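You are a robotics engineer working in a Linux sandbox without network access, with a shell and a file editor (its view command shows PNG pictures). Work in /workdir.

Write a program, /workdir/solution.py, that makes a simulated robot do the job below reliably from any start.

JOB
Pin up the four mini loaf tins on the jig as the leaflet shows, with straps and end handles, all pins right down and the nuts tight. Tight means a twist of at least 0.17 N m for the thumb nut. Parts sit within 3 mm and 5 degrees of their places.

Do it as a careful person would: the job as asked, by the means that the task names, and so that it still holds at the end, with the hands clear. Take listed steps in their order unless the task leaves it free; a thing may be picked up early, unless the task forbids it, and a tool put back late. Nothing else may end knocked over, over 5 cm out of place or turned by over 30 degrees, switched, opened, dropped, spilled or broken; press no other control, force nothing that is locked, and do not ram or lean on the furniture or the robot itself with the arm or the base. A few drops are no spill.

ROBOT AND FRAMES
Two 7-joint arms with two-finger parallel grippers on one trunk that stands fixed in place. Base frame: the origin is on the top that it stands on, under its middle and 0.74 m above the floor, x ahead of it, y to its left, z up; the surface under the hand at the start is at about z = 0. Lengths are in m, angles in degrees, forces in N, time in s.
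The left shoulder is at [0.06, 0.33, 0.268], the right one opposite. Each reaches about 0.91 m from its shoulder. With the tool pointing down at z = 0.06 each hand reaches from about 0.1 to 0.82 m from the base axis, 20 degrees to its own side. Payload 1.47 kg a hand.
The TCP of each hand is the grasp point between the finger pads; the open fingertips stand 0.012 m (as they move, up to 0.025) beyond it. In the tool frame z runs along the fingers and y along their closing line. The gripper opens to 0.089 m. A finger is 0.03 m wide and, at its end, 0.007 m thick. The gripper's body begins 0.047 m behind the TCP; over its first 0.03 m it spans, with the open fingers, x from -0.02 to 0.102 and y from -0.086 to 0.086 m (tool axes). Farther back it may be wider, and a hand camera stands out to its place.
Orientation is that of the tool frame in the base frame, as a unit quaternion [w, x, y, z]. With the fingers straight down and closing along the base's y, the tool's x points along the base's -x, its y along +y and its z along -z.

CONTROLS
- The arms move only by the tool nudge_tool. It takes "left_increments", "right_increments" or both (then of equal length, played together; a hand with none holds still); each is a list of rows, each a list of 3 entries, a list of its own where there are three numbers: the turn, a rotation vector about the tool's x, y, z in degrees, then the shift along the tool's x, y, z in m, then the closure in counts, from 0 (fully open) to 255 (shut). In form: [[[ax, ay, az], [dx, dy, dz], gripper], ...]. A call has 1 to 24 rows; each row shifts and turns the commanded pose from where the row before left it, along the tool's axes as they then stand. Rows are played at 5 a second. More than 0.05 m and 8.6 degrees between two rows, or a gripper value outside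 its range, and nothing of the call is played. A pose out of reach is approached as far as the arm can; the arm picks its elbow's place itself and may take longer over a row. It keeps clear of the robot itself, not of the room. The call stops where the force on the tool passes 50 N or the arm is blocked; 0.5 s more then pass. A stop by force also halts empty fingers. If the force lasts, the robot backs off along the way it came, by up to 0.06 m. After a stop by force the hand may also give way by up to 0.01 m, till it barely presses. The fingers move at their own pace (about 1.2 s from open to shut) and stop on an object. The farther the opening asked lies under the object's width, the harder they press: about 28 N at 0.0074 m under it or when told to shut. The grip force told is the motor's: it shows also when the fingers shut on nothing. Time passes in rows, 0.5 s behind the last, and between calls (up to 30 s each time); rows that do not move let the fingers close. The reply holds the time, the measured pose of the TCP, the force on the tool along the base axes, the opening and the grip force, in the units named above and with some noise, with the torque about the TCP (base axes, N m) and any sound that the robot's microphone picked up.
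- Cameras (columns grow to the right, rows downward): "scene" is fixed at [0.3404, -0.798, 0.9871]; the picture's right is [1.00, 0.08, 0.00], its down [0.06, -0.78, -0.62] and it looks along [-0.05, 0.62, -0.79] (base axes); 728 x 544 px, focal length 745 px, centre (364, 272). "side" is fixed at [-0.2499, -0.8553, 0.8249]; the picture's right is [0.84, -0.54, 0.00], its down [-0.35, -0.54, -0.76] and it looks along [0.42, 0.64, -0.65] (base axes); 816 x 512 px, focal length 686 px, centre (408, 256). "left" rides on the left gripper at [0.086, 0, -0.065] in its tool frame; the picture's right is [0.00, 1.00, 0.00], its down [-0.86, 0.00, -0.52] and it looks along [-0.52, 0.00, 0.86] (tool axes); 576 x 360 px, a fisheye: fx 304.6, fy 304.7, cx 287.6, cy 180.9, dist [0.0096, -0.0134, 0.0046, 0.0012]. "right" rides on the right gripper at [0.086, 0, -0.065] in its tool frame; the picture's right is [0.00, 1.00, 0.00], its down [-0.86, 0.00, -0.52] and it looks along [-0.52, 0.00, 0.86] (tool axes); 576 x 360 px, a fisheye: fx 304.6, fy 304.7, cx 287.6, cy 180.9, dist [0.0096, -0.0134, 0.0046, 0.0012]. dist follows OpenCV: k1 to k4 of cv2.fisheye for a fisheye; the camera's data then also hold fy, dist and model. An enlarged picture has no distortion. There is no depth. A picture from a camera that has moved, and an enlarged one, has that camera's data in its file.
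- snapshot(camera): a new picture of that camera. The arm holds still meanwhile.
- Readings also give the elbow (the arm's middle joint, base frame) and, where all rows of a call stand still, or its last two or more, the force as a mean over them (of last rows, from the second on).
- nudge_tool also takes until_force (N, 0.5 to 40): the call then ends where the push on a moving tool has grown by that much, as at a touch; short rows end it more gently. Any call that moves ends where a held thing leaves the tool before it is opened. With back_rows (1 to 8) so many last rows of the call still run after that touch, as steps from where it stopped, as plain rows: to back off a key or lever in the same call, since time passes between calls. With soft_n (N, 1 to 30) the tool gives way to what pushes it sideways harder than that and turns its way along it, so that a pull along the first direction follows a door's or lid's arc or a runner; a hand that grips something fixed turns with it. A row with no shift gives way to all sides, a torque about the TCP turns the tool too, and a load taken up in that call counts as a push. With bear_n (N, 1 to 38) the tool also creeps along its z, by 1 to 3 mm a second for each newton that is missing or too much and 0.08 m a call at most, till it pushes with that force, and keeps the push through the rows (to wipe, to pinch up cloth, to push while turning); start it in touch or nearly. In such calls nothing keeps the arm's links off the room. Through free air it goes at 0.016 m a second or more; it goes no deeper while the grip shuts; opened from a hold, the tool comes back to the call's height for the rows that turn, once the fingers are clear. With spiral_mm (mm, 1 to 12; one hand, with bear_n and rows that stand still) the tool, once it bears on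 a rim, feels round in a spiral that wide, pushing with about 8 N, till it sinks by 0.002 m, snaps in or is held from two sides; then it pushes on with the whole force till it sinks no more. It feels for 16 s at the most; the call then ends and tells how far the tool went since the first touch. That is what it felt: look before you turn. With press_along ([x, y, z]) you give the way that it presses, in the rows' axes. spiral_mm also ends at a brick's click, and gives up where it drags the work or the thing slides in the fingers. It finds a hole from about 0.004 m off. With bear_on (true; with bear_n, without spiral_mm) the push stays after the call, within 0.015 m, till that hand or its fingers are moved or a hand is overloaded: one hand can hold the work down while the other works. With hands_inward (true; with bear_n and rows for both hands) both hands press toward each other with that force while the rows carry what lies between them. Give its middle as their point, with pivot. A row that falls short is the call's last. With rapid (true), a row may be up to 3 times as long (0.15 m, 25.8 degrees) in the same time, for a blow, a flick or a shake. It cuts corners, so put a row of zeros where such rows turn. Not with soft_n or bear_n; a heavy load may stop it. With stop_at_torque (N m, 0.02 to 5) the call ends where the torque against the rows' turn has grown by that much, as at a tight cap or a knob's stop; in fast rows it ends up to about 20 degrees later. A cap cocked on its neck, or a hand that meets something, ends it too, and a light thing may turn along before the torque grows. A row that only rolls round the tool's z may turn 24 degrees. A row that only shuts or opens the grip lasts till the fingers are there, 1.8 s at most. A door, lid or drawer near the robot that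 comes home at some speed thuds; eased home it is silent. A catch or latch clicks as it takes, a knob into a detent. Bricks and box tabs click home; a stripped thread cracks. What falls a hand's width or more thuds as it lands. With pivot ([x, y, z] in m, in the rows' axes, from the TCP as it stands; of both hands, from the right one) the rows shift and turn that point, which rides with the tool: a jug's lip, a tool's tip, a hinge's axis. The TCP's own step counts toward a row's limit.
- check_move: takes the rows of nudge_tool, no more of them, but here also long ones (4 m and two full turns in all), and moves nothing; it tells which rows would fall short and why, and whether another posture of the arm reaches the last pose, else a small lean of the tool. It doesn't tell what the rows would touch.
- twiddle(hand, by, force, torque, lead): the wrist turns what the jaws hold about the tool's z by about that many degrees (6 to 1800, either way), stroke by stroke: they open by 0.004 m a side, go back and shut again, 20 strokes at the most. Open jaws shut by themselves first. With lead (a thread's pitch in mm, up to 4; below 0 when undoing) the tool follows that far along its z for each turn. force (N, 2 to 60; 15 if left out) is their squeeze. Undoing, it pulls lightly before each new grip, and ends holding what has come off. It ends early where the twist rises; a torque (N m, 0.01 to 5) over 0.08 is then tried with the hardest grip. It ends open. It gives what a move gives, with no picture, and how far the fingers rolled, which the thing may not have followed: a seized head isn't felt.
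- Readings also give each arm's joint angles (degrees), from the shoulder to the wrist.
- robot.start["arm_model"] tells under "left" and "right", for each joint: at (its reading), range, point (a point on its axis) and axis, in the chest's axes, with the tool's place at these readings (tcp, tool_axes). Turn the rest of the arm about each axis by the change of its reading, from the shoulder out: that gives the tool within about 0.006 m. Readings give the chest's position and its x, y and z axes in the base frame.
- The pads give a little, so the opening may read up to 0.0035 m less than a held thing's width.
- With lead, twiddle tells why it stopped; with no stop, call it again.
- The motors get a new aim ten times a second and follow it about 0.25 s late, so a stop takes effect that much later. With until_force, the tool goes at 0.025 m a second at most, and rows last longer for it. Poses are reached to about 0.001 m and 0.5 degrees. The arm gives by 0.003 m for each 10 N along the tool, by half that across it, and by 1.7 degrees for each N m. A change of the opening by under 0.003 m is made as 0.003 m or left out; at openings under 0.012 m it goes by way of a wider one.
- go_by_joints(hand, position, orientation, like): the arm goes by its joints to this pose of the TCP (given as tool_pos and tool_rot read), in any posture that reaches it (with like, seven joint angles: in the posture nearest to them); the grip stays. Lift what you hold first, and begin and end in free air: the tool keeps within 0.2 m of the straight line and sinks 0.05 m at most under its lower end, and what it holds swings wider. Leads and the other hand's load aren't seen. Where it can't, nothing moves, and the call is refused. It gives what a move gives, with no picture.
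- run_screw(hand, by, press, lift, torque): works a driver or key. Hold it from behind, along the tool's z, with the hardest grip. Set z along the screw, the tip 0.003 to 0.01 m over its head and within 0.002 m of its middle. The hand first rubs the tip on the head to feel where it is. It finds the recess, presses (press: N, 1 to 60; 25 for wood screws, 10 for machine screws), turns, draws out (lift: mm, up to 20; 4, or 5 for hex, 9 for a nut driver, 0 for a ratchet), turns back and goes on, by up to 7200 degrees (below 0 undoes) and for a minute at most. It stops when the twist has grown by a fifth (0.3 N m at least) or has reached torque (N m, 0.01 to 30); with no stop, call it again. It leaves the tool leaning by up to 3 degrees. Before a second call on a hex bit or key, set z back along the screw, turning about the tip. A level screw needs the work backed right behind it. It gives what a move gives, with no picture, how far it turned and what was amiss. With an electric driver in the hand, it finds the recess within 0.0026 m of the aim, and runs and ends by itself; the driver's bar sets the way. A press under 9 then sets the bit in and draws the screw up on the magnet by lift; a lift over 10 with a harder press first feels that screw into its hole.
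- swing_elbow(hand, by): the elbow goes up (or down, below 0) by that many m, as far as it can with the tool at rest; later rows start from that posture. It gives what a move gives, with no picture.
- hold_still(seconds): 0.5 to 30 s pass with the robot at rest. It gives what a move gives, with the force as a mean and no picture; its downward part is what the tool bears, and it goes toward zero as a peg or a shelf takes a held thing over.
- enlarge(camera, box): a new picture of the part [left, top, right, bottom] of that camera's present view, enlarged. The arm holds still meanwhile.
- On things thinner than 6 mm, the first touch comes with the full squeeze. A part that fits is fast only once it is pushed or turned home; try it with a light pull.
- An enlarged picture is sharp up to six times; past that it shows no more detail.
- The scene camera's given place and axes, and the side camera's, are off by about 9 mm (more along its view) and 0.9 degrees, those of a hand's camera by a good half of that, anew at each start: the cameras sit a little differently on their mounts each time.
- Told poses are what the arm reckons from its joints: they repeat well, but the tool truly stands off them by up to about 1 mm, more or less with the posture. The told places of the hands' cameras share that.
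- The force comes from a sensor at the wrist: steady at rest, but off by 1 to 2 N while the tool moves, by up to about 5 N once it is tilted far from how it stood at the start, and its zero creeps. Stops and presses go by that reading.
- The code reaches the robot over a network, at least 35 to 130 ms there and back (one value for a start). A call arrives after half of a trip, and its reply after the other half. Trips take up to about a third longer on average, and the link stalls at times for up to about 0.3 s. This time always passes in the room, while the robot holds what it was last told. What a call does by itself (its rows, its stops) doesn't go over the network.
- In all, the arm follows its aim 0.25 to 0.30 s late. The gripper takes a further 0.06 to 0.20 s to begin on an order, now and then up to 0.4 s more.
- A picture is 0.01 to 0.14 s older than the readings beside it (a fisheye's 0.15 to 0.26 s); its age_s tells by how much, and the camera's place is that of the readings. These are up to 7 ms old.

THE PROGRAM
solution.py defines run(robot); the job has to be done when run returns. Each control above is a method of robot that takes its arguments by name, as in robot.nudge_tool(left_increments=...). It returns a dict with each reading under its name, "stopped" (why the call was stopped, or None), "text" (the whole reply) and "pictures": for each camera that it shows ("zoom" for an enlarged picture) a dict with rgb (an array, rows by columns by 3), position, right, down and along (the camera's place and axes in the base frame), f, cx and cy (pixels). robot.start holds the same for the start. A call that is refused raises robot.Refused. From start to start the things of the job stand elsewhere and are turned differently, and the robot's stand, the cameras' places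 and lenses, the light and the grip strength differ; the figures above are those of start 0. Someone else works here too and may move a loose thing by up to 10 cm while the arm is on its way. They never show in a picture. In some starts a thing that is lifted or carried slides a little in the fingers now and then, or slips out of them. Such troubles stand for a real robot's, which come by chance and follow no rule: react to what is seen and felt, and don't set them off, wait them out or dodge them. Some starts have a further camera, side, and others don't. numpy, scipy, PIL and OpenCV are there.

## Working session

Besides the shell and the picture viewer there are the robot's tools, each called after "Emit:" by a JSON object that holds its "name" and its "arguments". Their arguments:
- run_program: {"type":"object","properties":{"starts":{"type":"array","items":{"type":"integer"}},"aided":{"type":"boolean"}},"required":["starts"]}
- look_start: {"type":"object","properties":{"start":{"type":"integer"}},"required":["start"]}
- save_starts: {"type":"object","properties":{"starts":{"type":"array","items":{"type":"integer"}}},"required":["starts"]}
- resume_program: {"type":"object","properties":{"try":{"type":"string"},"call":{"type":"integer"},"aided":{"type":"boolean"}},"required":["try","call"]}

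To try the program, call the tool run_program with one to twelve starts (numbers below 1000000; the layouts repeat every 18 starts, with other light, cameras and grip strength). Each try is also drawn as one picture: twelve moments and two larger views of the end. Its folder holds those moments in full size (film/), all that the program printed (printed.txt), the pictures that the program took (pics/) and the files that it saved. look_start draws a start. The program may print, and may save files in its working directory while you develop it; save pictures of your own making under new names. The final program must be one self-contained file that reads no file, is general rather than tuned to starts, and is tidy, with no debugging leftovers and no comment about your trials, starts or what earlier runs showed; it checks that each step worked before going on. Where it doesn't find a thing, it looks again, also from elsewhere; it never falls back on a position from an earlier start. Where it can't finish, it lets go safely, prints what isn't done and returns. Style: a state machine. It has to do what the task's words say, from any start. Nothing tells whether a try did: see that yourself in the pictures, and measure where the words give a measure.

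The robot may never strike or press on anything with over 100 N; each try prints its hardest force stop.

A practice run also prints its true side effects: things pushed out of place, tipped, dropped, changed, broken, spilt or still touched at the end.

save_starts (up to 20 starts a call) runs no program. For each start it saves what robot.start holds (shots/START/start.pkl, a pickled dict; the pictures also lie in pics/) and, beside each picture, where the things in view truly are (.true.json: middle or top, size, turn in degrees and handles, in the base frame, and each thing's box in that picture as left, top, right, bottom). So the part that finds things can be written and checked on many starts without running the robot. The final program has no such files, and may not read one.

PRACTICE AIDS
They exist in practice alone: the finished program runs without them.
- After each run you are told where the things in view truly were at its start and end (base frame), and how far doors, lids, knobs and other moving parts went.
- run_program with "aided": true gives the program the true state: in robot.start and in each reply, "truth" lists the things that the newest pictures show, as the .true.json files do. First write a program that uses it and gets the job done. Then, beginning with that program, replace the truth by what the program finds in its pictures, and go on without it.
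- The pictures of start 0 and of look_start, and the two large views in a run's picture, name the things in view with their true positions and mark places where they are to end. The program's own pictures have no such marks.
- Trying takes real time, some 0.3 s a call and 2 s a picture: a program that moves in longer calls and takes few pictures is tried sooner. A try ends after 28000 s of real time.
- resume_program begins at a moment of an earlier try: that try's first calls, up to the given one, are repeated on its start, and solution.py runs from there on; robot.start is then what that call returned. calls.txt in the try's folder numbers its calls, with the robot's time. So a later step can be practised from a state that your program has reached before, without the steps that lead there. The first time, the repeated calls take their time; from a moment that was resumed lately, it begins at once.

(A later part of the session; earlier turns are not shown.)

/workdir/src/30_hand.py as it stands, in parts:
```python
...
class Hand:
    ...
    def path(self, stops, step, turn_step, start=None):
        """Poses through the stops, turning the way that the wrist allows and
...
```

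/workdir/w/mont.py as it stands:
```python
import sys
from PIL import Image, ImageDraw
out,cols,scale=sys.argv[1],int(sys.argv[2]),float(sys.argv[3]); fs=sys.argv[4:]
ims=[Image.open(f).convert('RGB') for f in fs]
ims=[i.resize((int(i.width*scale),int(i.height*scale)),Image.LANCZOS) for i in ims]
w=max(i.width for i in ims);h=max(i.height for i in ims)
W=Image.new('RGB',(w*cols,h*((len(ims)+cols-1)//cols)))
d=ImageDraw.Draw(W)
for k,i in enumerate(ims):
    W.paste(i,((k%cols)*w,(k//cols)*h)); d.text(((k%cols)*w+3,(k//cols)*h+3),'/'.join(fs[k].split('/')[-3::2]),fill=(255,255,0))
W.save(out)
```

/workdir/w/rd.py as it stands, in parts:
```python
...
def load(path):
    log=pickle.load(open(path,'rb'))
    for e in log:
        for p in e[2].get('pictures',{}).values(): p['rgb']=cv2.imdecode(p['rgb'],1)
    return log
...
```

Emit:
{"name": "run_program", "arguments": {"starts": [1,2,5,11,14,0,4,16], "aided": true}}

```text
start 1: the program crashed; ended at 51 s after 27 calls; force stops 0; side effects: none; picture: runs/010_start1/film.png
truly, at the start (base frame, m): mini loaf tin middle [0.094, 0.236, 0.021], turned 98.0 degrees; mini loaf tin middle [0.25, 0.453, 0.021], turned 32.0 degrees; mini loaf tin middle [0.381, 0.308, 0.021], turned -80.0 degrees; mini loaf tin middle [0.459, 0.402, 0.021], turned -82.0 degrees; flat strap middle [0.418, 0.05, 0.015], turned -90.0 degrees; flat strap middle [0.466, 0.05, 0.015], turned -90.0 degrees; tack pin middle [0.195, -0.205, 0.025], turned -90.0 degrees; tack pin middle [0.195, -0.25, 0.025], turned -90.0 degrees; tack pin middle [0.238, -0.205, 0.025], turned -90.0 degrees; tack pin middle [0.238, -0.25, 0.025], turned -90.0 degrees; tack pin middle [0.281, -0.205, 0.025], turned -90.0 degrees; tack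 pin middle [0.281, -0.25, 0.025], turned -90.0 degrees; tack pin middle [0.324, -0.205, 0.025], turned -90.0 degrees; tack pin middle [0.324, -0.25, 0.025], turned -90.0 degrees; end handle middle [0.478, -0.229, 0.009], turned -82.0 degrees; end handle middle [0.415, -0.327, 0.009], turned -101.0 degrees
truly, at the end (base frame, m): mini loaf tin middle [0.094, 0.236, 0.021], turned 98.0 degrees; mini loaf tin middle [0.25, 0.453, 0.021], turned 32.0 degrees; mini loaf tin middle [0.381, 0.308, 0.021], turned -80.0 degrees; mini loaf tin middle [0.459, 0.402, 0.021], turned -82.0 degrees; flat strap middle [0.418, 0.05, 0.015], turned -90.0 degrees; flat strap middle [0.466, 0.05, 0.015], turned -90.0 degrees; tack pin middle [0.195, -0.205, 0.025], turned -90.0 degrees; tack pin middle [0.195, -0.25, 0.025], turned -90.0 degrees; tack pin middle [0.238, -0.205, 0.025], turned -90.0 degrees; tack pin middle [0.238, -0.25, 0.025], turned -90.0 degrees; tack pin middle [0.281, -0.205, 0.025], turned -90.0 degrees; tack pin middle [0.281, -0.25, 0.025], turned -90.0 degrees; tack pin middle [0.324, -0.205, 0.025], turned -90.0 degrees; tack pin middle [0.324, -0.25, 0.025], turned -90.0 degrees; end handle middle [0.478, -0.229, 0.009], turned -82.0 degrees; end handle middle [0.415, -0.327, 0.009], turned -101.0 degrees
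jig [0.3104 0.0499] 0.0 0.7339725 11.9
left 6 [-0.0048  0.2905  5.2387] [-0.0064 -0.3392 -0.2036] [0.3002 0.0503 0.0002] 0.28 0.018
left 8 [-0.7232  0.8305  5.2867] [-0.0618 -0.2786 -0.1842] [0.3009 0.0493 0.0002] 0.31 0.319
left 6 [-0.9648  1.1818  5.1937] [ 0.02   -0.4455  0.0841] [0.3008 0.0495 0.0002] -0.0 0.277
left 8 [-1.0255  1.3068  5.1278] [ 0.0341 -0.4796  0.13  ] [0.3007 0.0495 0.0002] -0.06 0.243
left 7 [-1.0047  0.9725  5.3433] [ 0.0344 -0.3485 -0.111 ] [ 0.3008  0.0494 -0.    ] 0.23 0.225
left 8 [-0.8029  1.7679  5.698 ] [-0.0688 -0.6332  0.2181] [ 0.3007  0.0494 -0.0001] -0.19 0.261
t 39.2
  view [0.332 0.379 0.04 ] [0.3448 0.3079 0.3214] 100 30
Traceback (most recent call last):
  File "solution.py", line 671, in run
    try: Probe(robot).main()
         ~~~~~~~~~~~~~~~~~^^
  File "solution.py", line 635, in main
    s.look_at(L,apply(s.jig,t),d)
    ~~~~~~~~~^^^^^^^^^^^^^^^^^^^^
  File "solution.py", line 608, in look_at
    if clearance(tool,hand.read('width'),s.jig)>0.02 and s.travel(hand,tool):
                                                         ~~~~~~~~^^^^^^^^^^^
  File "solution.py", line 605, in travel
    hand.move(*stops,settle=2); return True
    ~~~~~~~~~^^^^^^^^^^^^^^^^^
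  File "solution.py", line 397, in move
    raise Setback(f"the {self.side} arm did not get there ({stopped or 'out of reach'})")
<run_path>.Setback: the left arm did not get there (stopped in row 22 (left hand): the arm was blocked (forearm on something outside); the commanded pose is now the measured one)

start 2: the program crashed; ended at 51 s after 27 calls; force stops 0; side effects: none; picture: runs/010_start2/film.png
truly, at the start (base frame, m): mini loaf tin middle [0.138, 0.209, 0.021], turned 155.0 degrees; mini loaf tin middle [0.24, 0.46, 0.021], turned 104.0 degrees; mini loaf tin middle [0.403, 0.305, 0.021], turned -114.0 degrees; mini loaf tin middle [0.414, 0.451, 0.021], turned -95.0 degrees; flat strap middle [0.418, 0.05, 0.015], turned -90.0 degrees; flat strap middle [0.466, 0.05, 0.015], turned -90.0 degrees; tack pin middle [0.195, -0.205, 0.025], turned -90.0 degrees; tack pin middle [0.195, -0.25, 0.025], turned -90.0 degrees; tack pin middle [0.238, -0.205, 0.025], turned -90.0 degrees; tack pin middle [0.238, -0.25, 0.025], turned -90.0 degrees; tack pin middle [0.281, -0.205, 0.025], turned -90.0 degrees; tack pin middle [0.281, -0.25, 0.025], turned -90.0 degrees; tack pin middle [0.324, -0.205, 0.025], turned -90.0 degrees; tack pin middle [0.324, -0.25, 0.025], turned -90.0 degrees; end handle middle [0.43, -0.183, 0.009], turned -105.0 degrees; end handle middle [0.487, -0.288, 0.009], turned -102.0 degrees
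truly, at the end (base frame, m): mini loaf tin middle [0.138, 0.209, 0.021], turned 155.0 degrees; mini loaf tin middle [0.24, 0.46, 0.021], turned 104.0 degrees; mini loaf tin middle [0.403, 0.305, 0.021], turned -114.0 degrees; mini loaf tin middle [0.414, 0.451, 0.021], turned -95.0 degrees; flat strap middle [0.418, 0.05, 0.015], turned -90.0 degrees; flat strap middle [0.466, 0.05, 0.015], turned -90.0 degrees; tack pin middle [0.195, -0.205, 0.025], turned -90.0 degrees; tack pin middle [0.195, -0.25, 0.025], turned -90.0 degrees; tack pin middle [0.238, -0.205, 0.025], turned -90.0 degrees; tack pin middle [0.238, -0.25, 0.025], turned -90.0 degrees; tack pin middle [0.281, -0.205, 0.025], turned -90.0 degrees; tack pin middle [0.281, -0.25, 0.025], turned -90.0 degrees; tack pin middle [0.324, -0.205, 0.025], turned -90.0 degrees; tack pin middle [0.324, -0.25, 0.025], turned -90.0 degrees; end handle middle [0.43, -0.183, 0.009], turned -105.0 degrees; end handle middle [0.487, -0.288, 0.009], turned -102.0 degrees
jig [0.3186 0.0573] 0.0 0.7290286 12.0
left 4 [0.0348 0.5435 2.6352] [-0.1869  0.1045  0.0453] [0.2983 0.0564 0.0001] 0.01 0.019
left 8 [-6.2855  2.318   2.9985] [-0.3023  0.1889  0.0184] [0.3002 0.0498 0.0001] 0.08 0.048
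left 6 [-6.2441  1.411   2.9644] [-0.2541  0.5779 -0.6653] [0.3004 0.0498 0.0001] 0.87 0.063
left 8 [-6.4251  1.7317  3.1859] [-0.2545  0.4639 -0.4701] [ 0.3003  0.0498 -0.    ] 0.66 0.107
left 7 [-6.4815  2.1069  2.9071] [-0.2384  0.3073 -0.2   ] [0.3003 0.0498 0.0002] 0.34 0.122
left 8 [-6.5028  1.9511  2.5572] [-0.244   0.363  -0.1548] [0.3003 0.0499 0.0006] 0.31 0.193
t 39.2
  view [0.329 0.38  0.041] [0.3418 0.3087 0.3221] 101 30
Traceback (most recent call last):
  File "solution.py", line 671, in run
    try: Probe(robot).main()
         ~~~~~~~~~~~~~~~~~^^
  File "solution.py", line 635, in main
    s.look_at(L,apply(s.jig,t),d)
    ~~~~~~~~~^^^^^^^^^^^^^^^^^^^^
  File "solution.py", line 608, in look_at
    if clearance(tool,hand.read('width'),s.jig)>0.02 and s.travel(hand,tool):
                                                         ~~~~~~~~^^^^^^^^^^^
  File "solution.py", line 605, in travel
    hand.move(*stops,settle=2); return True
    ~~~~~~~~~^^^^^^^^^^^^^^^^^
  File "solution.py", line 397, in move
    raise Setback(f"the {self.side} arm did not get there ({stopped or 'out of reach'})")
<run_path>.Setback: the left arm did not get there (stopped in row 24 (left hand): the arm was blocked (forearm on something outside); the commanded pose is now the measured one)

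start 5: the program crashed; ended at 51 s after 27 calls; force stops 0; side effects: none; picture: runs/010_start5/film.png
truly, at the start (base frame, m): mini loaf tin middle [0.185, 0.274, 0.021], turned 122.0 degrees; mini loaf tin middle [0.248, 0.408, 0.021], turned -111.0 degrees; mini loaf tin middle [0.337, 0.303, 0.021], turned -86.0 degrees; mini loaf tin middle [0.458, 0.476, 0.021], turned 62.0 degrees; flat strap middle [0.418, 0.05, 0.015], turned -90.0 degrees; flat strap middle [0.466, 0.05, 0.015], turned -90.0 degrees; tack pin middle [0.195, -0.205, 0.025], turned -90.0 degrees; tack pin middle [0.195, -0.25, 0.025], turned -90.0 degrees; tack pin middle [0.238, -0.205, 0.025], turned -90.0 degrees; tack pin middle [0.238, -0.25, 0.025], turned -90.0 degrees; tack pin middle [0.281, -0.205, 0.025], turned -90.0 degrees; tack pin middle [0.281, -0.25, 0.025], turned -90.0 degrees; tack pin middle [0.324, -0.205, 0.025], turned -90.0 degrees; tack pin middle [0.324, -0.25, 0.025], turned -90.0 degrees; end handle middle [0.478, -0.179, 0.009], turned -82.0 degrees; end handle middle [0.454, -0.315, 0.009], turned -106.0 degrees
truly, at the end (base frame, m): mini loaf tin middle [0.185, 0.274, 0.021], turned 122.0 degrees; mini loaf tin middle [0.248, 0.408, 0.021], turned -111.0 degrees; mini loaf tin middle [0.337, 0.303, 0.021], turned -86.0 degrees; mini loaf tin middle [0.458, 0.476, 0.021], turned 62.0 degrees; flat strap middle [0.418, 0.05, 0.015], turned -90.0 degrees; flat strap middle [0.466, 0.05, 0.015], turned -90.0 degrees; tack pin middle [0.195, -0.205, 0.025], turned -90.0 degrees; tack pin middle [0.195, -0.25, 0.025], turned -90.0 degrees; tack pin middle [0.238, -0.205, 0.025], turned -90.0 degrees; tack pin middle [0.238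, -0.25, 0.025], turned -90.0 degrees; tack pin middle [0.281, -0.205, 0.025], turned -90.0 degrees; tack pin middle [0.281, -0.25, 0.025], turned -90.0 degrees; tack pin middle [0.324, -0.205, 0.025], turned -90.0 degrees; tack pin middle [0.324, -0.25, 0.025], turned -90.0 degrees; end handle middle [0.478, -0.179, 0.009], turned -82.0 degrees; end handle middle [0.454, -0.315, 0.009], turned -106.0 degrees
jig [0.3107 0.0506] 0.0 0.7091347 11.8
left 6 [ 0.0788  0.2868 -1.021 ] [-0.2727 -0.4268 -0.2708] [ 0.3     0.0482 -0.    ] -0.42 0.024
left 8 [ 1.8444  0.3332 -0.6885] [-0.3481 -0.5321 -0.3146] [ 0.2998  0.0499 -0.    ] -0.47 0.075
left 6 [ 1.7857  1.1123 -0.6175] [-0.3818 -0.8104  0.198 ] [ 0.2997  0.0499 -0.0001] -1.05 0.092
left 8 [ 1.795   1.2144 -0.6914] [-0.3755 -0.8449  0.2425] [ 0.2997  0.0499 -0.0001] -1.09 0.094
left 8 [ 1.7776  0.3857 -1.3477] [-0.353  -0.5582 -0.2252] [0.2997 0.0499 0.0005] -0.53 0.1
left 8 [ 1.7286 -0.0222 -1.2292] [-0.325  -0.4237 -0.4678] [0.2997 0.0498 0.0003] -0.27 0.115
t 39.2
  view [0.331 0.38  0.04 ] [0.3443 0.3083 0.3219] 100 30
Traceback (most recent call last):
  File "solution.py", line 671, in run
    try: Probe(robot).main()
         ~~~~~~~~~~~~~~~~~^^
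  File "solution.py", line 635, in main
    s.look_at(L,apply(s.jig,t),d)
    ~~~~~~~~~^^^^^^^^^^^^^^^^^^^^
  File "solution.py", line 608, in look_at
    if clearance(tool,hand.read('width'),s.jig)>0.02 and s.travel(hand,tool):
                                                         ~~~~~~~~^^^^^^^^^^^
  File "solution.py", line 605, in travel
    hand.move(*stops,settle=2); return True
    ~~~~~~~~~^^^^^^^^^^^^^^^^^
  File "solution.py", line 397, in move
    raise Setback(f"the {self.side} arm did not get there ({stopped or 'out of reach'})")
<run_path>.Setback: the left arm did not get there (stopped in row 23 (left hand): the arm was blocked (forearm on something outside); the commanded pose is now the measured one)

start 11: the program crashed; ended at 50 s after 27 calls; force stops 0; side effects: none; picture: runs/010_start11/film.png
truly, at the start (base frame, m): mini loaf tin middle [0.098, 0.213, 0.021], turned 77.0 degrees; mini loaf tin middle [0.223, 0.396, 0.021], turned -107.0 degrees; mini loaf tin middle [0.458, 0.328, 0.021], turned -111.0 degrees; mini loaf tin middle [0.425, 0.484, 0.021], turned -141.0 degrees; flat strap middle [0.416, 0.053, 0.015], turned -91.0 degrees; flat strap middle [0.466, 0.05, 0.015], turned -90.0 degrees; tack pin middle [0.195, -0.205, 0.025], turned -90.0 degrees; tack pin middle [0.195, -0.25, 0.025], turned -90.0 degrees; tack pin middle [0.238, -0.205, 0.025], turned -90.0 degrees; tack pin middle [0.238, -0.25, 0.025], turned -90.0 degrees; tack pin middle [0.281, -0.205, 0.025], turned -90.0 degrees; tack pin middle [0.281, -0.25, 0.025], turned -90.0 degrees; tack pin middle [0.324, -0.205, 0.025], turned -90.0 degrees; tack pin middle [0.324, -0.25, 0.025], turned -90.0 degrees; end handle middle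 [0.432, -0.227, 0.009], turned -80.0 degrees; end handle middle [0.436, -0.327, 0.009], turned -65.0 degrees
truly, at the end (base frame, m): mini loaf tin middle [0.098, 0.213, 0.021], turned 77.0 degrees; mini loaf tin middle [0.223, 0.396, 0.021], turned -107.0 degrees; mini loaf tin middle [0.458, 0.328, 0.021], turned -111.0 degrees; mini loaf tin middle [0.425, 0.484, 0.021], turned -141.0 degrees; flat strap middle [0.416, 0.053, 0.015], turned -91.0 degrees; flat strap middle [0.466, 0.05, 0.015], turned -90.0 degrees; tack pin middle [0.195, -0.205, 0.025], turned -90.0 degrees; tack pin middle [0.195, -0.25, 0.025], turned -90.0 degrees; tack pin middle [0.238, -0.205, 0.025], turned -90.0 degrees; tack pin middle [0.238, -0.25, 0.025], turned -90.0 degrees; tack pin middle [0.281, -0.205, 0.025], turned -90.0 degrees; tack pin middle [0.281, -0.25, 0.025], turned -90.0 degrees; tack pin middle [0.324, -0.205, 0.025], turned -90.0 degrees; tack pin middle [0.324, -0.25, 0.025], turned -90.0 degrees; end handle middle [0.432, -0.227, 0.009], turned -80.0 degrees; end handle middle [0.436, -0.327, 0.009], turned -65.0 degrees
jig [0.319  0.0515] 0.0 0.7372303 11.6
no holes 0
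left 6 [ 0.2647 -0.0867  4.9828] [-0.1792  0.2557  0.1563] [0.31   0.0484 0.0002] -0.08 0.036
left 6 [-9.7142 -1.3853  4.996 ] [-0.1944  0.2073  0.1708] [0.3    0.0502 0.0002] -0.1 0.038
left 8 [-9.9647 -0.4461  4.9118] [-0.1449 -0.1047  0.5786] [0.2999 0.0503 0.0001] -0.62 0.101
left 7 [-10.001   -0.9829   4.426 ] [-0.1375  0.0873  0.2704] [0.2999 0.0502 0.0006] -0.25 0.097
left 8 [-9.9962 -1.0674  4.4379] [-0.1314  0.1176  0.1725] [0.2999 0.0502 0.0005] -0.14 0.109
t 38.3
  view [0.331 0.38  0.041] [0.3439 0.3088 0.3221] 100 30
Traceback (most recent call last):
  File "solution.py", line 671, in run
    try: Probe(robot).main()
         ~~~~~~~~~~~~~~~~~^^
  File "solution.py", line 635, in main
    s.look_at(L,apply(s.jig,t),d)
    ~~~~~~~~~^^^^^^^^^^^^^^^^^^^^
  File "solution.py", line 608, in look_at
    if clearance(tool,hand.read('width'),s.jig)>0.02 and s.travel(hand,tool):
                                                         ~~~~~~~~^^^^^^^^^^^
  File "solution.py", line 605, in travel
    hand.move(*stops,settle=2); return True
    ~~~~~~~~~^^^^^^^^^^^^^^^^^
  File "solution.py", line 397, in move
    raise Setback(f"the {self.side} arm did not get there ({stopped or 'out of reach'})")
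<run_path>.Setback: the left arm did not get there (stopped in row 24 (left hand): the arm was blocked (forearm on something outside); the commanded pose is now the measured one)

start 14: the program crashed; ended at 50 s after 27 calls; force stops 0; side effects: none; picture: runs/010_start14/film.png
truly, at the start (base frame, m): mini loaf tin middle [0.225, 0.338, 0.021], turned -91.0 degrees; mini loaf tin middle [0.188, 0.432, 0.021], turned 116.0 degrees; mini loaf tin middle [0.377, 0.31, 0.021], turned -102.0 degrees; mini loaf tin middle [0.32, 0.481, 0.021], turned -171.0 degrees; flat strap middle [0.418, 0.05, 0.015], turned -90.0 degrees; flat strap middle [0.466, 0.05, 0.015], turned -90.0 degrees; tack pin middle [0.195, -0.205, 0.025], turned -90.0 degrees; tack pin middle [0.195, -0.25, 0.025], turned -90.0 degrees; tack pin middle [0.238, -0.205, 0.025], turned -90.0 degrees; tack pin middle [0.238, -0.25, 0.025], turned -90.0 degrees; tack pin middle [0.281, -0.205, 0.025], turned -90.0 degrees; tack pin middle [0.281, -0.25, 0.025], turned -90.0 degrees; tack pin middle [0.324, -0.205, 0.025], turned -90.0 degrees; tack pin middle [0.324, -0.25, 0.025], turned -90.0 degrees; end handle middle [0.483, -0.243, 0.009], turned -89.0 degrees; end handle middle [0.495, -0.312, 0.009], turned -74.0 degrees
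truly, at the end (base frame, m): mini loaf tin middle [0.225, 0.338, 0.021], turned -91.0 degrees; mini loaf tin middle [0.188, 0.432, 0.021], turned 116.0 degrees; mini loaf tin middle [0.377, 0.31, 0.021], turned -102.0 degrees; mini loaf tin middle [0.32, 0.481, 0.021], turned -171.0 degrees; flat strap middle [0.418, 0.05, 0.015], turned -90.0 degrees; flat strap middle [0.466, 0.05, 0.015], turned -90.0 degrees; tack pin middle [0.195, -0.205, 0.025], turned -90.0 degrees; tack pin middle [0.195, -0.25, 0.025], turned -90.0 degrees; tack pin middle [0.238, -0.205, 0.025], turned -90.0 degrees; tack pin middle [0.238, -0.25, 0.025], turned -90.0 degrees; tack pin middle [0.281, -0.205, 0.025], turned -90.0 degrees; tack pin middle [0.281, -0.25, 0.025], turned -90.0 degrees; tack pin middle [0.324, -0.205, 0.025], turned -90.0 degrees; tack pin middle [0.324, -0.25, 0.025], turned -90.0 degrees; end handle middle [0.483, -0.243, 0.009], turned -89.0 degrees; end handle middle [0.495, -0.312, 0.009], turned -74.0 degrees
jig [0.3068 0.0503] 0.0 0.6714367 11.7
no holes 0
no holes 2
no holes 0
no holes 2
no holes 0
no holes 0
t 38.8
  view [0.337 0.38  0.04 ] [0.3497 0.3089 0.3216] 100 30
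Traceback (most recent call last):
  File "solution.py", line 671, in run
    try: Probe(robot).main()
         ~~~~~~~~~~~~~~~~~^^
  File "solution.py", line 635, in main
    s.look_at(L,apply(s.jig,t),d)
    ~~~~~~~~~^^^^^^^^^^^^^^^^^^^^
  File "solution.py", line 608, in look_at
    if clearance(tool,hand.read('width'),s.jig)>0.02 and s.travel(hand,tool):
                                                         ~~~~~~~~^^^^^^^^^^^
  File "solution.py", line 605, in travel
    hand.move(*stops,settle=2); return True
    ~~~~~~~~~^^^^^^^^^^^^^^^^^
  File "solution.py", line 397, in move
    raise Setback(f"the {self.side} arm did not get there ({stopped or 'out of reach'})")
<run_path>.Setback: the left arm did not get there (stopped in row 24 (left hand): the arm was blocked (forearm on something outside); the commanded pose is now the measured one)

start 0: the program crashed; ended at 48 s after 27 calls; force stops 0; side effects: none; picture: runs/010_start0/film.png
truly, at the start (base frame, m): mini loaf tin middle [0.055, 0.139, 0.021], turned -73.0 degrees; mini loaf tin middle [0.237, 0.362, 0.021], turned 168.0 degrees; mini loaf tin middle [0.317, 0.203, 0.021], turned -100.0 degrees; mini loaf tin middle [0.407, 0.342, 0.021], turned 24.0 degrees; flat strap middle [0.418, -0.05, 0.015], turned -90.0 degrees; flat strap middle [0.466, -0.05, 0.015], turned -90.0 degrees; tack pin middle [0.195, -0.305, 0.025], turned -90.0 degrees; tack pin middle [0.195, -0.35, 0.025], turned -90.0 degrees; tack pin middle [0.238, -0.305, 0.025], turned -90.0 degrees; tack pin middle [0.238, -0.35, 0.025], turned -90.0 degrees; tack pin middle [0.281, -0.305, 0.025], turned -90.0 degrees; tack pin middle [0.281, -0.35, 0.025], turned -90.0 degrees; tack pin middle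 [0.324, -0.305, 0.025], turned -90.0 degrees; tack pin middle [0.324, -0.35, 0.025], turned -90.0 degrees; end handle middle [0.418, -0.294, 0.009], turned -114.0 degrees; end handle middle [0.493, -0.36, 0.009], turned -90.0 degrees
truly, at the end (base frame, m): mini loaf tin middle [0.055, 0.139, 0.021], turned -73.0 degrees; mini loaf tin middle [0.237, 0.362, 0.021], turned 168.0 degrees; mini loaf tin middle [0.317, 0.203, 0.021], turned -100.0 degrees; mini loaf tin middle [0.407, 0.342, 0.021], turned 24.0 degrees; flat strap middle [0.418, -0.05, 0.015], turned -90.0 degrees; flat strap middle [0.466, -0.05, 0.015], turned -90.0 degrees; tack pin middle [0.195, -0.305, 0.025], turned -90.0 degrees; tack pin middle [0.195, -0.35, 0.025], turned -90.0 degrees; tack pin middle [0.238, -0.305, 0.025], turned -90.0 degrees; tack pin middle [0.238, -0.35, 0.025], turned -90.0 degrees; tack pin middle [0.281, -0.305, 0.025], turned -90.0 degrees; tack pin middle [0.281, -0.35, 0.025], turned -90.0 degrees; tack pin middle [0.324, -0.305, 0.025], turned -90.0 degrees; tack pin middle [0.324, -0.35, 0.025], turned -90.0 degrees; end handle middle [0.418, -0.294, 0.009], turned -114.0 degrees; end handle middle [0.493, -0.36, 0.009], turned -90.0 degrees
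jig [ 0.3026 -0.0525] 0.0 0.73139644 12.0
left 6 [ 0.0616  0.0058 -0.0174] [0.3231 0.2737 0.1794] [ 0.3019 -0.0546 -0.    ] 0.63 0.052
left 7 [ 3.375  -3.6305 -0.27  ] [0.428  0.3627 0.3488] [ 0.2994 -0.0504 -0.    ] 0.43 0.201
left 7 [ 3.4285 -4.0047 -0.3665] [0.4217 0.4464 0.1858] [ 0.2993 -0.0503  0.    ] 0.64 0.184
left 8 [ 3.3683 -3.2772 -0.2849] [0.3949 0.2125 0.3715] [ 0.2993 -0.0503  0.0001] 0.39 0.204
left 7 [ 3.371  -3.5442  0.6156] [0.3761 0.316  0.1732] [ 0.2993 -0.0503 -0.0007] 0.62 0.201
left 8 [ 3.3339 -3.194   0.2843] [0.3823 0.2034 0.5493] [ 0.2994 -0.0502 -0.0004] 0.2 0.223
t 39.0
  view [0.328 0.28  0.04 ] [0.3149 0.2086 0.3212] 79 30
Traceback (most recent call last):
  File "solution.py", line 671, in run
    try: Probe(robot).main()
         ~~~~~~~~~~~~~~~~~^^
  File "solution.py", line 635, in main
    s.look_at(L,apply(s.jig,t),d)
    ~~~~~~~~~^^^^^^^^^^^^^^^^^^^^
  File "solution.py", line 608, in look_at
    if clearance(tool,hand.read('width'),s.jig)>0.02 and s.travel(hand,tool):
                                                         ~~~~~~~~^^^^^^^^^^^
  File "solution.py", line 605, in travel
    hand.move(*stops,settle=2); return True
    ~~~~~~~~~^^^^^^^^^^^^^^^^^
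  File "solution.py", line 397, in move
    raise Setback(f"the {self.side} arm did not get there ({stopped or 'out of reach'})")
<run_path>.Setback: the left arm did not get there (stopped in row 14 (left hand): the arm was blocked (forearm on something outside); the commanded pose is now the measured one)

start 4: the program ran to its end; ended at 95 s after 68 calls; force stops 0; side effects: none; picture: runs/010_start4/film.png
truly, at the start (base frame, m): mini loaf tin middle [0.166, 0.509, 0.021], turned -8.0 degrees; mini loaf tin middle [0.142, 0.693, 0.021], turned 137.0 degrees; mini loaf tin middle [0.369, 0.503, 0.021], turned -104.0 degrees; mini loaf tin middle [0.293, 0.665, 0.021], turned -82.0 degrees; flat strap middle [0.418, 0.25, 0.015], turned -90.0 degrees; flat strap middle [0.466, 0.25, 0.015], turned -90.0 degrees; tack pin middle [0.195, -0.005, 0.025], turned -90.0 degrees; tack pin middle [0.195, -0.05, 0.025], turned -90.0 degrees; tack pin middle [0.238, -0.005, 0.025], turned -90.0 degrees; tack pin middle [0.238, -0.05, 0.025], turned -90.0 degrees; tack pin middle [0.281, -0.005, 0.025], turned -90.0 degrees; tack pin middle [0.281, -0.05, 0.025], turned -90.0 degrees; tack pin middle [0.324, -0.005, 0.025], turned -90.0 degrees; tack pin middle [0.324, -0.05, 0.025], turned -90.0 degrees; end handle middle [0.447, -0.018, 0.009], turned -96.0 degrees; end handle middle [0.473, -0.094, 0.009], turned -74.0 degrees
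truly, at the end (base frame, m): mini loaf tin middle [0.166, 0.509, 0.021], turned -8.0 degrees; mini loaf tin middle [0.142, 0.693, 0.021], turned 137.0 degrees; mini loaf tin middle [0.369, 0.503, 0.021], turned -104.0 degrees; mini loaf tin middle [0.293, 0.665, 0.021], turned -82.0 degrees; flat strap middle [0.418, 0.25, 0.015], turned -90.0 degrees; flat strap middle [0.466, 0.25, 0.015], turned -90.0 degrees; tack pin middle [0.195, -0.005, 0.025], turned -90.0 degrees; tack pin middle [0.195, -0.05, 0.025], turned -90.0 degrees; tack pin middle [0.238, -0.005, 0.025], turned -90.0 degrees; tack pin middle [0.238, -0.05, 0.025], turned -90.0 degrees; tack pin middle [0.281, -0.005, 0.025], turned -90.0 degrees; tack pin middle [0.281, -0.05, 0.025], turned -90.0 degrees; tack pin middle [0.324, -0.005, 0.025], turned -90.0 degrees; tack pin middle [0.324, -0.05, 0.025], turned -90.0 degrees; end handle middle [0.447, -0.018, 0.009], turned -96.0 degrees; end handle middle [0.473, -0.094, 0.009], turned -74.0 degrees
jig [0.3025 0.2581] 0.0 0.6369145 11.9
left 7 [-0.2508  0.2922  1.3673] [ 0.8725 -0.1708 -0.1185] [0.2993 0.2442 0.0001] -0.1 0.174
left 6 [-3.728   4.7866  1.5553] [ 0.7608 -0.0585 -0.2085] [0.3003 0.2503 0.0001] -0.03 0.173
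left 7 [-3.5312  4.4413  1.7983] [ 0.7058  0.0769 -0.4896] [0.3003 0.2503 0.0001] 0.3 0.262
left 7 [-3.1935  4.2714  1.9201] [ 0.6067  0.1407 -0.6918] [0.3003 0.2502 0.0001] 0.5 0.245
left 8 [-3.3971  4.8045  1.8017] [ 0.6683 -0.0594 -0.3889] [0.3003 0.2502 0.0001] 0.14 0.265
left 8 [-3.3651  4.9419  1.7911] [ 0.6536 -0.1006 -0.241 ] [0.3004 0.2502 0.    ] 0.0 0.297
t 42.6
  view [0.33 0.58 0.04] [0.3276 0.5077 0.3216] 88 30
  view [0.13 0.53 0.04] [0.0657 0.5529 0.2715] -19 30
  view [0.44 0.25 0.02] [0.4029 0.3076 0.2515] -57 30
  view [ 0.45 -0.05  0.  ] [ 0.4041 -0.0048  0.1814] -44 30
  view [ 0.26 -0.05  0.04] [0.2325 0.003  0.1613] -62 30
  view [ 0.3  -0.05  0.  ] [0.2607 0.0129 0.3016] -58 30
mini loaf tin (0.369, 0.503, 0.021) r 0.354 left (0, 0, 0) 0.01 clear 0.012 carry True [42.9, -35.8, -71.7, 147.0, -42.8, 54.6, -10.7] [-0.0221, 0.4741, 0.515]
mini loaf tin (0.293, 0.665, 0.021) r 0.408 left (0, 0, 0) 0.0 clear 0.059 carry True [35.0, -38.2, -86.1, 135.7, -46.6, 57.8, -12.6] [-0.056, 0.475, 0.4999]
mini loaf tin (0.166, 0.509, 0.021) r 0.208 left (0, -15, 0) 0.5 clear 0.048 carry True [-10.0, -45.1, -56.8, 158.6, -31.2, 68.9, 45.5] [-0.1321, 0.341, 0.495]
mini loaf tin (0.142, 0.693, 0.021) r 0.372 left (180, 0, 0) 0.0 clear 0.020 carry True [4.3, -43.9, -78.3, 142.4, -51.1, 60.9, 8.6] [-0.1309, 0.3961, 0.487]
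end handle (0.473, -0.094, 0.009) r 0.589 left (180, 0, 0) 0.03 clear 0.012 carry True [49.8, 33.5, -4.2, 92.2, 2.9, 54.3, 60.6] [0.195, 0.1759, 0.484]
end handle (0.447, -0.018, 0.009) r 0.519 left (180, 0, 0) 0.01 clear 0.012 carry True [44.6, 20.2, -1.5, 112.8, 0.7, 47.0, 36.8] [0.168, 0.2251, 0.525]
t 94.7

start 16: the program ran to its end; ended at 92 s after 67 calls; force stops 0; side effects: none; picture: runs/010_start16/film.png
truly, at the start (base frame, m): mini loaf tin middle [0.075, 0.612, 0.021], turned 13.0 degrees; mini loaf tin middle [0.221, 0.809, 0.021], turned -132.0 degrees; mini loaf tin middle [0.393, 0.731, 0.021], turned 115.0 degrees; mini loaf tin middle [0.449, 0.868, 0.021], turned -127.0 degrees; flat strap middle [0.418, 0.45, 0.015], turned -90.0 degrees; flat strap middle [0.466, 0.45, 0.015], turned -90.0 degrees; tack pin middle [0.195, 0.195, 0.025], turned -90.0 degrees; tack pin middle [0.195, 0.15, 0.025], turned -90.0 degrees; tack pin middle [0.238, 0.195, 0.025], turned -90.0 degrees; tack pin middle [0.238, 0.15, 0.025], turned -90.0 degrees; tack pin middle [0.281, 0.195, 0.025], turned -90.0 degrees; tack pin middle [0.281, 0.15, 0.025], turned -90.0 degrees; tack pin middle [0.324, 0.195, 0.025], turned -90.0 degrees; tack pin middle [0.324, 0.15, 0.025], turned -90.0 degrees; end handle middle [0.443, 0.203, 0.009], turned 83.0 degrees; end handle middle [0.438, 0.123, 0.009], turned -120.0 degrees
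truly, at the end (base frame, m): mini loaf tin middle [0.075, 0.612, 0.021], turned 13.0 degrees; mini loaf tin middle [0.221, 0.809, 0.021], turned -132.0 degrees; mini loaf tin middle [0.393, 0.731, 0.021], turned 115.0 degrees; mini loaf tin middle [0.449, 0.868, 0.021], turned -127.0 degrees; flat strap middle [0.418, 0.45, 0.015], turned -90.0 degrees; flat strap middle [0.466, 0.45, 0.015], turned -90.0 degrees; tack pin middle [0.195, 0.195, 0.025], turned -90.0 degrees; tack pin middle [0.195, 0.15, 0.025], turned -90.0 degrees; tack pin middle [0.238, 0.195, 0.025], turned -90.0 degrees; tack pin middle [0.238, 0.15, 0.025], turned -90.0 degrees; tack pin middle [0.281, 0.195, 0.025], turned -90.0 degrees; tack pin middle [0.281, 0.15, 0.025], turned -90.0 degrees; tack pin middle [0.324, 0.195, 0.025], turned -90.0 degrees; tack pin middle [0.324, 0.15, 0.025], turned -90.0 degrees; end handle middle [0.443, 0.203, 0.009], turned 83.0 degrees; end handle middle [0.438, 0.123, 0.009], turned -120.0 degrees
jig [0.3073 0.4524] -2.0 0.7186172 11.8
left 7 [-0.1038 -0.1533  4.566 ] [0.1659 0.1477 0.1329] [0.3002 0.4499 0.0002] -0.36 0.043
left 7 [-0.1165 -0.3475  4.6898] [0.1103 0.1329 0.0954] [0.3005 0.45   0.0002] -0.37 0.246
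left 7 [ 0.1068 -0.1786  4.6389] [0.0779 0.0395 0.2393] [0.3006 0.45   0.0001] -0.54 0.251
left 7 [0.0003 1.5722 4.6264] [ 0.1088 -0.596   1.1281] [0.3006 0.4501 0.    ] -1.6 0.296
left 8 [-0.0292  0.3293  4.6325] [ 0.1161 -0.1509  0.4137] [0.3006 0.4501 0.    ] -0.74 0.289
left 8 [-0.0235  0.1931  4.6448] [ 0.1153 -0.1031  0.3592] [0.3006 0.4501 0.    ] -0.66 0.308
t 39.2
  view [0.334 0.78  0.04 ] [0.2966 0.7178 0.3216] 59 30
  view [0.134 0.732 0.04 ] [0.0774 0.6931 0.2715] 35 30
  view [0.441 0.448 0.02 ] [0.3799 0.4804 0.2515] -28 30
  view [0.447 0.148 0.   ] [0.3887 0.1758 0.1814] -25 30
  view [0.257 0.151 0.04 ] [0.2973 0.1948 0.1613] 228 30
  view [0.297 0.15  0.   ] [0.3419 0.2092 0.3016] 233 30
mini loaf tin (0.449, 0.868, 0.021) r 0.664 left (180, 0, 0) 1.16 clear 0.055 carry True [-27.8, 53.7, -44.9, 68.5, 36.7, 71.5, 71.5] [0.271, 0.483, 0.411]
mini loaf tin (0.393, 0.731, 0.021) r 0.521 left (180, 0, 0) 0.0 clear 0.037 carry True [-19.9, 20.4, -32.8, 113.8, 14.3, 49.8, -35.5] [0.1851, 0.4061, 0.5269]
mini loaf tin (0.221, 0.809, 0.021) r 0.505 left (180, 0, 0) 0.02 clear 0.087 carry True [-21.4, 23.9, -53.9, 117.0, 24.8, 51.1, 48.9] [0.1821, 0.4229, 0.523]
mini loaf tin (0.075, 0.612, 0.021) r 0.282 left (0, 0, 0) 0.0 clear 0.087 carry True [-34.6, -44.6, -55.3, 160.1, -42.9, 57.6, 49.2] [-0.116, 0.2611, 0.4981]
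end handle (0.443, 0.203, 0.009) r 0.404 left (0, 15, 0) 1.36 clear 0.010 carry True [34.4, -13.3, -19.4, 158.9, -19.2, 19.6, 25.4] [0.054, 0.3549, 0.5651]
end handle (0.438, 0.123, 0.009) r 0.431 left (180, 0, 0) 0.0 clear 0.027 carry True [49.5, 4.1, -18.8, 135.3, 1.7, 40.9, -0.6] [0.119, 0.2871, 0.5571]
t 91.5
```

```bash
cd /workdir; ls runs/010_start1/film; python w/mont.py w/a.png 2 1.0 $(ls runs/010_start1/film/* | tail -2) $(ls runs/010_start0/film/* | tail -2); cat > w/t2.py <<'E'
import sys; sys.path.insert(0,'/workdir/w'); import rd
log=rd.load(sys.argv[1]+'/log.pkl')
for i,(n,k,d,t) in enumerate(log):
    if 'left_tool_pos' in d: print(i,n,d['t'],d['left_tool_pos'],d['left_joint angles'],d['left_elbow'],d['right_tool_pos'],d['right_joint angles'],d.get('stopped'))
print(log[-1][3]-log[0][3])
E
python w/t2.py runs/010_start1; python w/t2.py runs/010_start0 | tail -3;  python w/t2.py runs/010_start4 | tail -1
```

```text
00_0s.png
01_6s.png
02_6s.png
03_11s.png
04_18s.png
05_27s.png
06_27s.png
07_35s.png
08_45s.png
09_50s.png
10_50s.png
11_51s.png
0 start 0.0 [0.3836, 0.0814, 0.3338] [51.4, -14.3, -12.1, 114.1, -3.1, 79.7, -139.7] [0.055, 0.3538, 0.565] [0.3946, -0.2411, 0.2886] [75.5, -40.9, -45.4, 130.0, -28.2, 82.3, -137.9] None
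1 nudge_tool 5.5 [0.3836, 0.0814, 0.3338] [51.4, -14.3, -12.1, 114.1, -3.1, 79.7, -139.7] [0.055, 0.3538, 0.565] [0.3397, -0.3492, 0.4698] [22.2, -32.3, -14.9, 104.2, -8.3, 107.0, 7.2] None
2 nudge_tool 10.9 [0.3991, 0.0817, 0.3597] [29.8, -19.3, 7.9, 117.4, -3.2, 72.0, 31.2] [0.0152, 0.347, 0.5621] [0.3397, -0.3495, 0.4698] [22.3, -32.3, -15.0, 104.1, -8.3, 107.0, 7.0] None
3 nudge_tool 11.9 [0.3999, 0.0817, 0.3607] [28.5, -19.3, 9.6, 117.2, -4.3, 72.0, 38.8] [0.0142, 0.3449, 0.5619] [0.3397, -0.3495, 0.4698] [22.3, -32.3, -15.0, 104.1, -8.3, 107.0, 7.0] None
6 nudge_tool 17.9 [0.3094, 0.0505, 0.14] [21.0, -12.1, 27.1, 144.1, 7.6, 47.1, 129.2] [0.0369, 0.3129, 0.5638] [0.3397, -0.3495, 0.4698] [22.3, -32.3, -15.0, 104.2, -8.3, 107.0, 7.0] None
9 nudge_tool 22.3 [0.2997, 0.0513, 0.1304] [32.1, -11.5, 17.2, 146.1, 4.8, 45.1, 41.2] [0.044, 0.3219, 0.5649] [0.3397, -0.3496, 0.4698] [22.3, -32.3, -15.0, 104.1, -8.3, 107.0, 7.0] None
12 nudge_tool 26.6 [0.3008, 0.0504, 0.1402] [42.1, -11.9, 7.2, 145.1, 1.7, 46.9, -46.3] [0.049, 0.3309, 0.5651] [0.3397, -0.3495, 0.4698] [22.3, -32.3, -14.9, 104.2, -8.3, 107.0, 7.0] None
15 nudge_tool 30.8 [0.3011, 0.0496, 0.1306] [51.7, -10.5, -2.4, 145.6, -0.6, 45.1, -134.4] [0.061, 0.333, 0.566] [0.3397, -0.3495, 0.4698] [22.2, -32.3, -14.9, 104.2, -8.3, 107.0, 7.0] None
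18 nudge_tool 35.2 [0.3155, 0.0917, 0.139] [45.7, -18.8, -15.7, 155.0, 34.0, 42.7, -104.1] [0.0371, 0.373, 0.5621] [0.3397, -0.3495, 0.4698] [22.2, -32.3, -14.9, 104.2, -8.3, 107.0, 7.0] None
21 nudge_tool 39.2 [0.2711, 0.0669, 0.1847] [20.2, -40.2, 35.1, 158.3, 23.5, 44.1, 6.8] [-0.097, 0.3559, 0.5188] [0.3397, -0.3495, 0.4698] [22.2, -32.3, -14.9, 104.2, -8.3, 107.0, 7.0] None
24 nudge_tool 44.6 [0.3442, 0.3081, 0.3206] [-45.6, -50.7, 49.0, 130.4, 5.9, 88.7, 90.4] [-0.055, 0.1559, 0.48] [0.3397, -0.3496, 0.4698] [22.2, -32.3, -14.9, 104.1, -8.3, 107.0, 7.0] None
27 nudge_tool 50.5 [0.2387, 0.3536, 0.2873] [18.1, -93.2, -32.3, 159.9, -14.3, 87.8, -40.9] [-0.2121, 0.4478, 0.296] [0.3397, -0.3496, 0.4698] [22.2, -32.3, -14.9, 104.2, -8.3, 107.0, 7.0] stopped in row 22 (left hand): the arm was blocked (forearm on something outside); the commanded pose is now the measured one
49.629650831222534
24 nudge_tool 44.0 [0.3156, 0.2084, 0.3213] [-36.8, -63.3, 52.4, 129.8, 15.9, 92.0, 78.0] [-0.113, 0.1491, 0.428] [0.3399, -0.3502, 0.4699] [-14.7, -30.7, 6.2, 104.3, 3.2, 106.2, -8.3] None
27 nudge_tool 48.2 [0.2692, 0.2319, 0.3017] [8.9, -84.6, 18.0, 163.6, 12.3, 70.9, 11.5] [-0.2262, 0.3588, 0.345] [0.3399, -0.3503, 0.4699] [-14.7, -30.7, 6.2, 104.3, 3.2, 106.2, -8.3] stopped in row 14 (left hand): the arm was blocked (forearm on something outside); the commanded pose is now the measured one
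49.32287049293518
96.54586243629456
```

View /workdir/w/a.png

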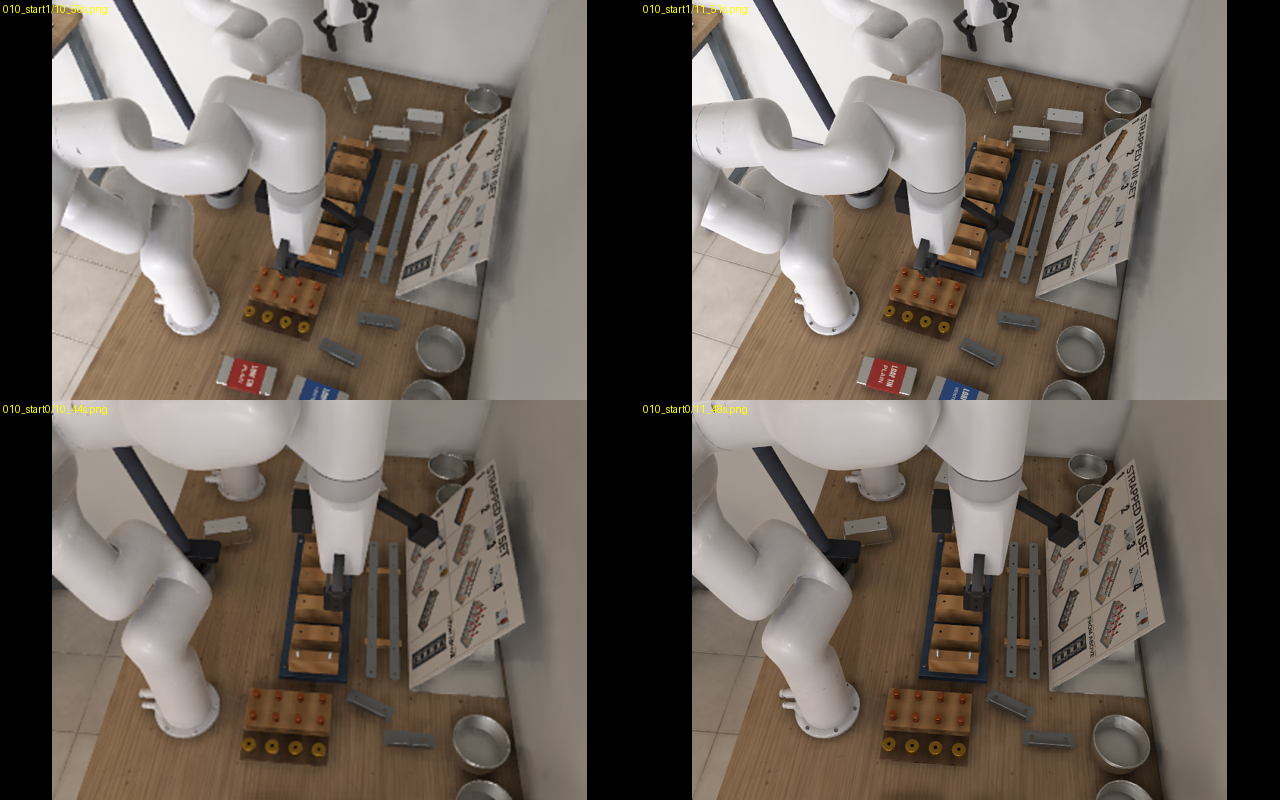

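```bash
cd /workdir; cat > w/t3.py <<'E'
import sys; sys.path.insert(0,'/workdir/w'); import rd, numpy as np
from scipy.spatial.transform import Rotation as R
log=rd.load('runs/010_start1/log.pkl'); am=log[0][2]['arm_model']['left']
for k,v in am.items(): print(k,v)
print([e[2] for e in log if e[0]=='check_move'][0])
def fk(am,q):
    P=np.array(am['point'],float)+[0,0,0.268]; A=np.array(am['axis'],float); tcp=np.array(am['tcp'])+[0,0,.268]
    for i in range(7):
        r=R.from_rotvec(A[i]*(q[i]-am['at'][i]),degrees=True).as_matrix()
        P[i+1:]=(P[i+1:]-P[i])@r.T+P[i]; A[i+1:]=A[i+1:]@r.T; tcp=r@(tcp-P[i])+P[i]
    return P,A,tcp
for s,y0 in ((1,.05),(2,.05),(5,.05),(11,.05),(14,.05),(0,-.05)):
    log=rd.load(f'runs/010_start{s}/log.pkl'); am=log[0][2]['arm_model']['left']; d=log[-1][2]
    P,A,t=fk(am,d['left_joint angles']); print(s,'elbow',P[3],'axis4',A[3],'wrist',P[4],P[6],'gap',y0+.55-P[3][1],t-d['left_tool_pos'])
E
python w/t3.py; python w/mont.py w/a.png 2 1.0 shots/{0,1,2,5}/pics/000_side.png
```

```text
at [51.44, -14.28, -12.07, 114.14, -3.08, 79.71, -139.71]
range [[-175.0, 175.0], [-116.0, 118.0], [-175.0, 175.0], [-3.0, 181.0], [-175.0, 175.0], [-95.0, 178.0], [-175.0, 175.0]]
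point [[0.06, 0.33, 0.0], [0.06, 0.33, 0.0], [0.015, 0.3865, 0.284], [0.0545, 0.3544, 0.2966], [0.3248, 0.1308, 0.3125], [0.3248, 0.1308, 0.3125], [0.3831, 0.0816, 0.2157]]
axis [[0.0, 0.0, -1.0], [0.7819, 0.6233, 0.0], [0.1537, -0.1929, -0.9691], [0.6384, 0.768, -0.0516], [-0.7511, 0.6362, 0.1762], [0.6465, 0.7629, 0.0013], [-0.0027, 0.0005, 1.0]]
slides [False, False, False, False, False, False, False]
tcp [0.3835, 0.0816, 0.0659]
tool_axes [[-1.0, -0.0002, -0.0027], [-0.0002, 1.0, -0.0005], [0.0027, -0.0005, -1.0]]
{'stopped': None, 'text': 'every row is in reach', 'every row is in reach': '', 'truth': [{'name': 'mini loaf tin', 'centre': [0.094, 0.236, 0.021], 'size': [0.056, 0.112, 0.042], 'yaw': 98.0, 'tilt': 0, 'foot_top_z': [0.0, 0.042]}, {'name': 'mini loaf tin', 'centre': [0.25, 0.453, 0.021], 'size': [0.056, 0.112, 0.042], 'yaw': 32.0, 'tilt': 0, 'foot_top_z': [0.0, 0.042]}, {'name': 'mini loaf tin', 'centre': [0.381, 0.308, 0.021], 'size': [0.056, 0.112, 0.042], 'yaw': -80.0, 'tilt': 0, 'foot_top_z': [0.0, 0.042]}, {'name': 'mini loaf tin', 'centre': [0.459, 0.402, 0.021], 'size': [0.056, 0.112, 0.042], 'yaw': -82.0, 'tilt': 0, 'foot_top_z': [0.0, 0.042]}, {'name': 'flat strap', 'centre': [0.418, 0.05, 0.015], 'size': [0.378, 0.02, 0.002], 'yaw': -90.0, 'tilt': 0, 'foot_top_z': [0.014, 0.017]}, {'name': 'flat strap', 'centre': [0.466, 0.05, 0.015], 'size': [0.378, 0.02, 0.002], 'yaw': -90.0, 'tilt': 0, 'foot_top_z': [0.014, 0.017]}, {'name': 'tack pin', 'centre': [0.195, -0.205, 0.025], 'size': [0.014, 0.014, 0.04], 'yaw': -90.0, 'tilt': 0, 'foot_top_z': [0.005, 0.045]}, {'name': 'tack pin', 'centre': [0.195, -0.25, 0.025], 'size': [0.014, 0.014, 0.04], 'yaw': -90.0, 'tilt': 0, 'foot_top_z': [0.005, 0.045]}, {'name': 'tack pin', 'centre': [0.238, -0.205, 0.025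], 'size': [0.014, 0.014, 0.04], 'yaw': -90.0, 'tilt': 0, 'foot_top_z': [0.005, 0.045]}, {'name': 'tack pin', 'centre': [0.238, -0.25, 0.025], 'size': [0.014, 0.014, 0.04], 'yaw': -90.0, 'tilt': 0, 'foot_top_z': [0.005, 0.045]}, {'name': 'tack pin', 'centre': [0.281, -0.205, 0.025], 'size': [0.014, 0.014, 0.04], 'yaw': -90.0, 'tilt': 0, 'foot_top_z': [0.005, 0.045]}, {'name': 'tack pin', 'centre': [0.281, -0.25, 0.025], 'size': [0.014, 0.014, 0.04], 'yaw': -90.0, 'tilt': 0, 'foot_top_z': [0.005, 0.045]}, {'name': 'tack pin', 'centre': [0.324, -0.205, 0.025], 'size': [0.014, 0.014, 0.04], 'yaw': -90.0, 'tilt': 0, 'foot_top_z': [0.005, 0.045]}, {'name': 'tack pin', 'centre': [0.324, -0.25, 0.025], 'size': [0.014, 0.014, 0.04], 'yaw': -90.0, 'tilt': 0, 'foot_top_z': [0.005, 0.045]}, {'name': 'end handle', 'centre': [0.478, -0.229, 0.009], 'size': [0.032, 0.096, 0.017], 'yaw': -82.0, 'tilt': 0, 'foot_top_z': [0.0, 0.017]}, {'name': 'end handle', 'centre': [0.415, -0.327, 0.009], 'size': [0.032, 0.096, 0.017], 'yaw': -101.0, 'tilt': 0, 'foot_top_z': [0.0, 0.017]}], 'pictures': {}}
1 elbow [-0.2117  0.4482  0.296 ] axis4 [ 0.2909  0.7942 -0.5335] wrist [0.0913 0.4563 0.4733] [0.1918 0.4115 0.4177] gap 0.15176023202550393 [-0.0001 -0.0001  0.0005]
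2 elbow [-0.2116  0.4401  0.3203] axis4 [ 0.2122  0.7945 -0.569 ] wrist [0.0998 0.4709 0.4796] [0.1943 0.4232 0.4164] gap 0.15994792132923286 [-0.0003  0.0002  0.0002]
5 elbow [-0.2121  0.4464  0.3   ] axis4 [ 0.2714  0.7868 -0.5544] wrist [0.0922 0.4642 0.4743] [0.1908 0.4177 0.4168] gap 0.15363526211856948 [-0.      0.0003  0.0006]
11 elbow [-0.2117  0.4414  0.3172] axis4 [ 0.2198  0.7893 -0.5734] wrist [0.0993 0.4713 0.4776] [0.1939 0.4237 0.4145] gap 0.1586401483889634 [-0.0001 -0.     -0.0002]
14 elbow [-0.2097  0.4417  0.326 ] axis4 [ 0.2021  0.7893 -0.5798] wrist [0.1059 0.4719 0.4771] [0.2007 0.4248 0.4141] gap 0.15826630520004054 [-0.      0.0001  0.0002]
0 elbow [-0.226   0.3584  0.3453] axis4 [0.1759 0.9351 0.3077] wrist [0.0825 0.2566 0.4784] [0.1945 0.2358 0.4314] gap 0.14160940628660068 [-0.0001  0.0004 -0.0002]
```

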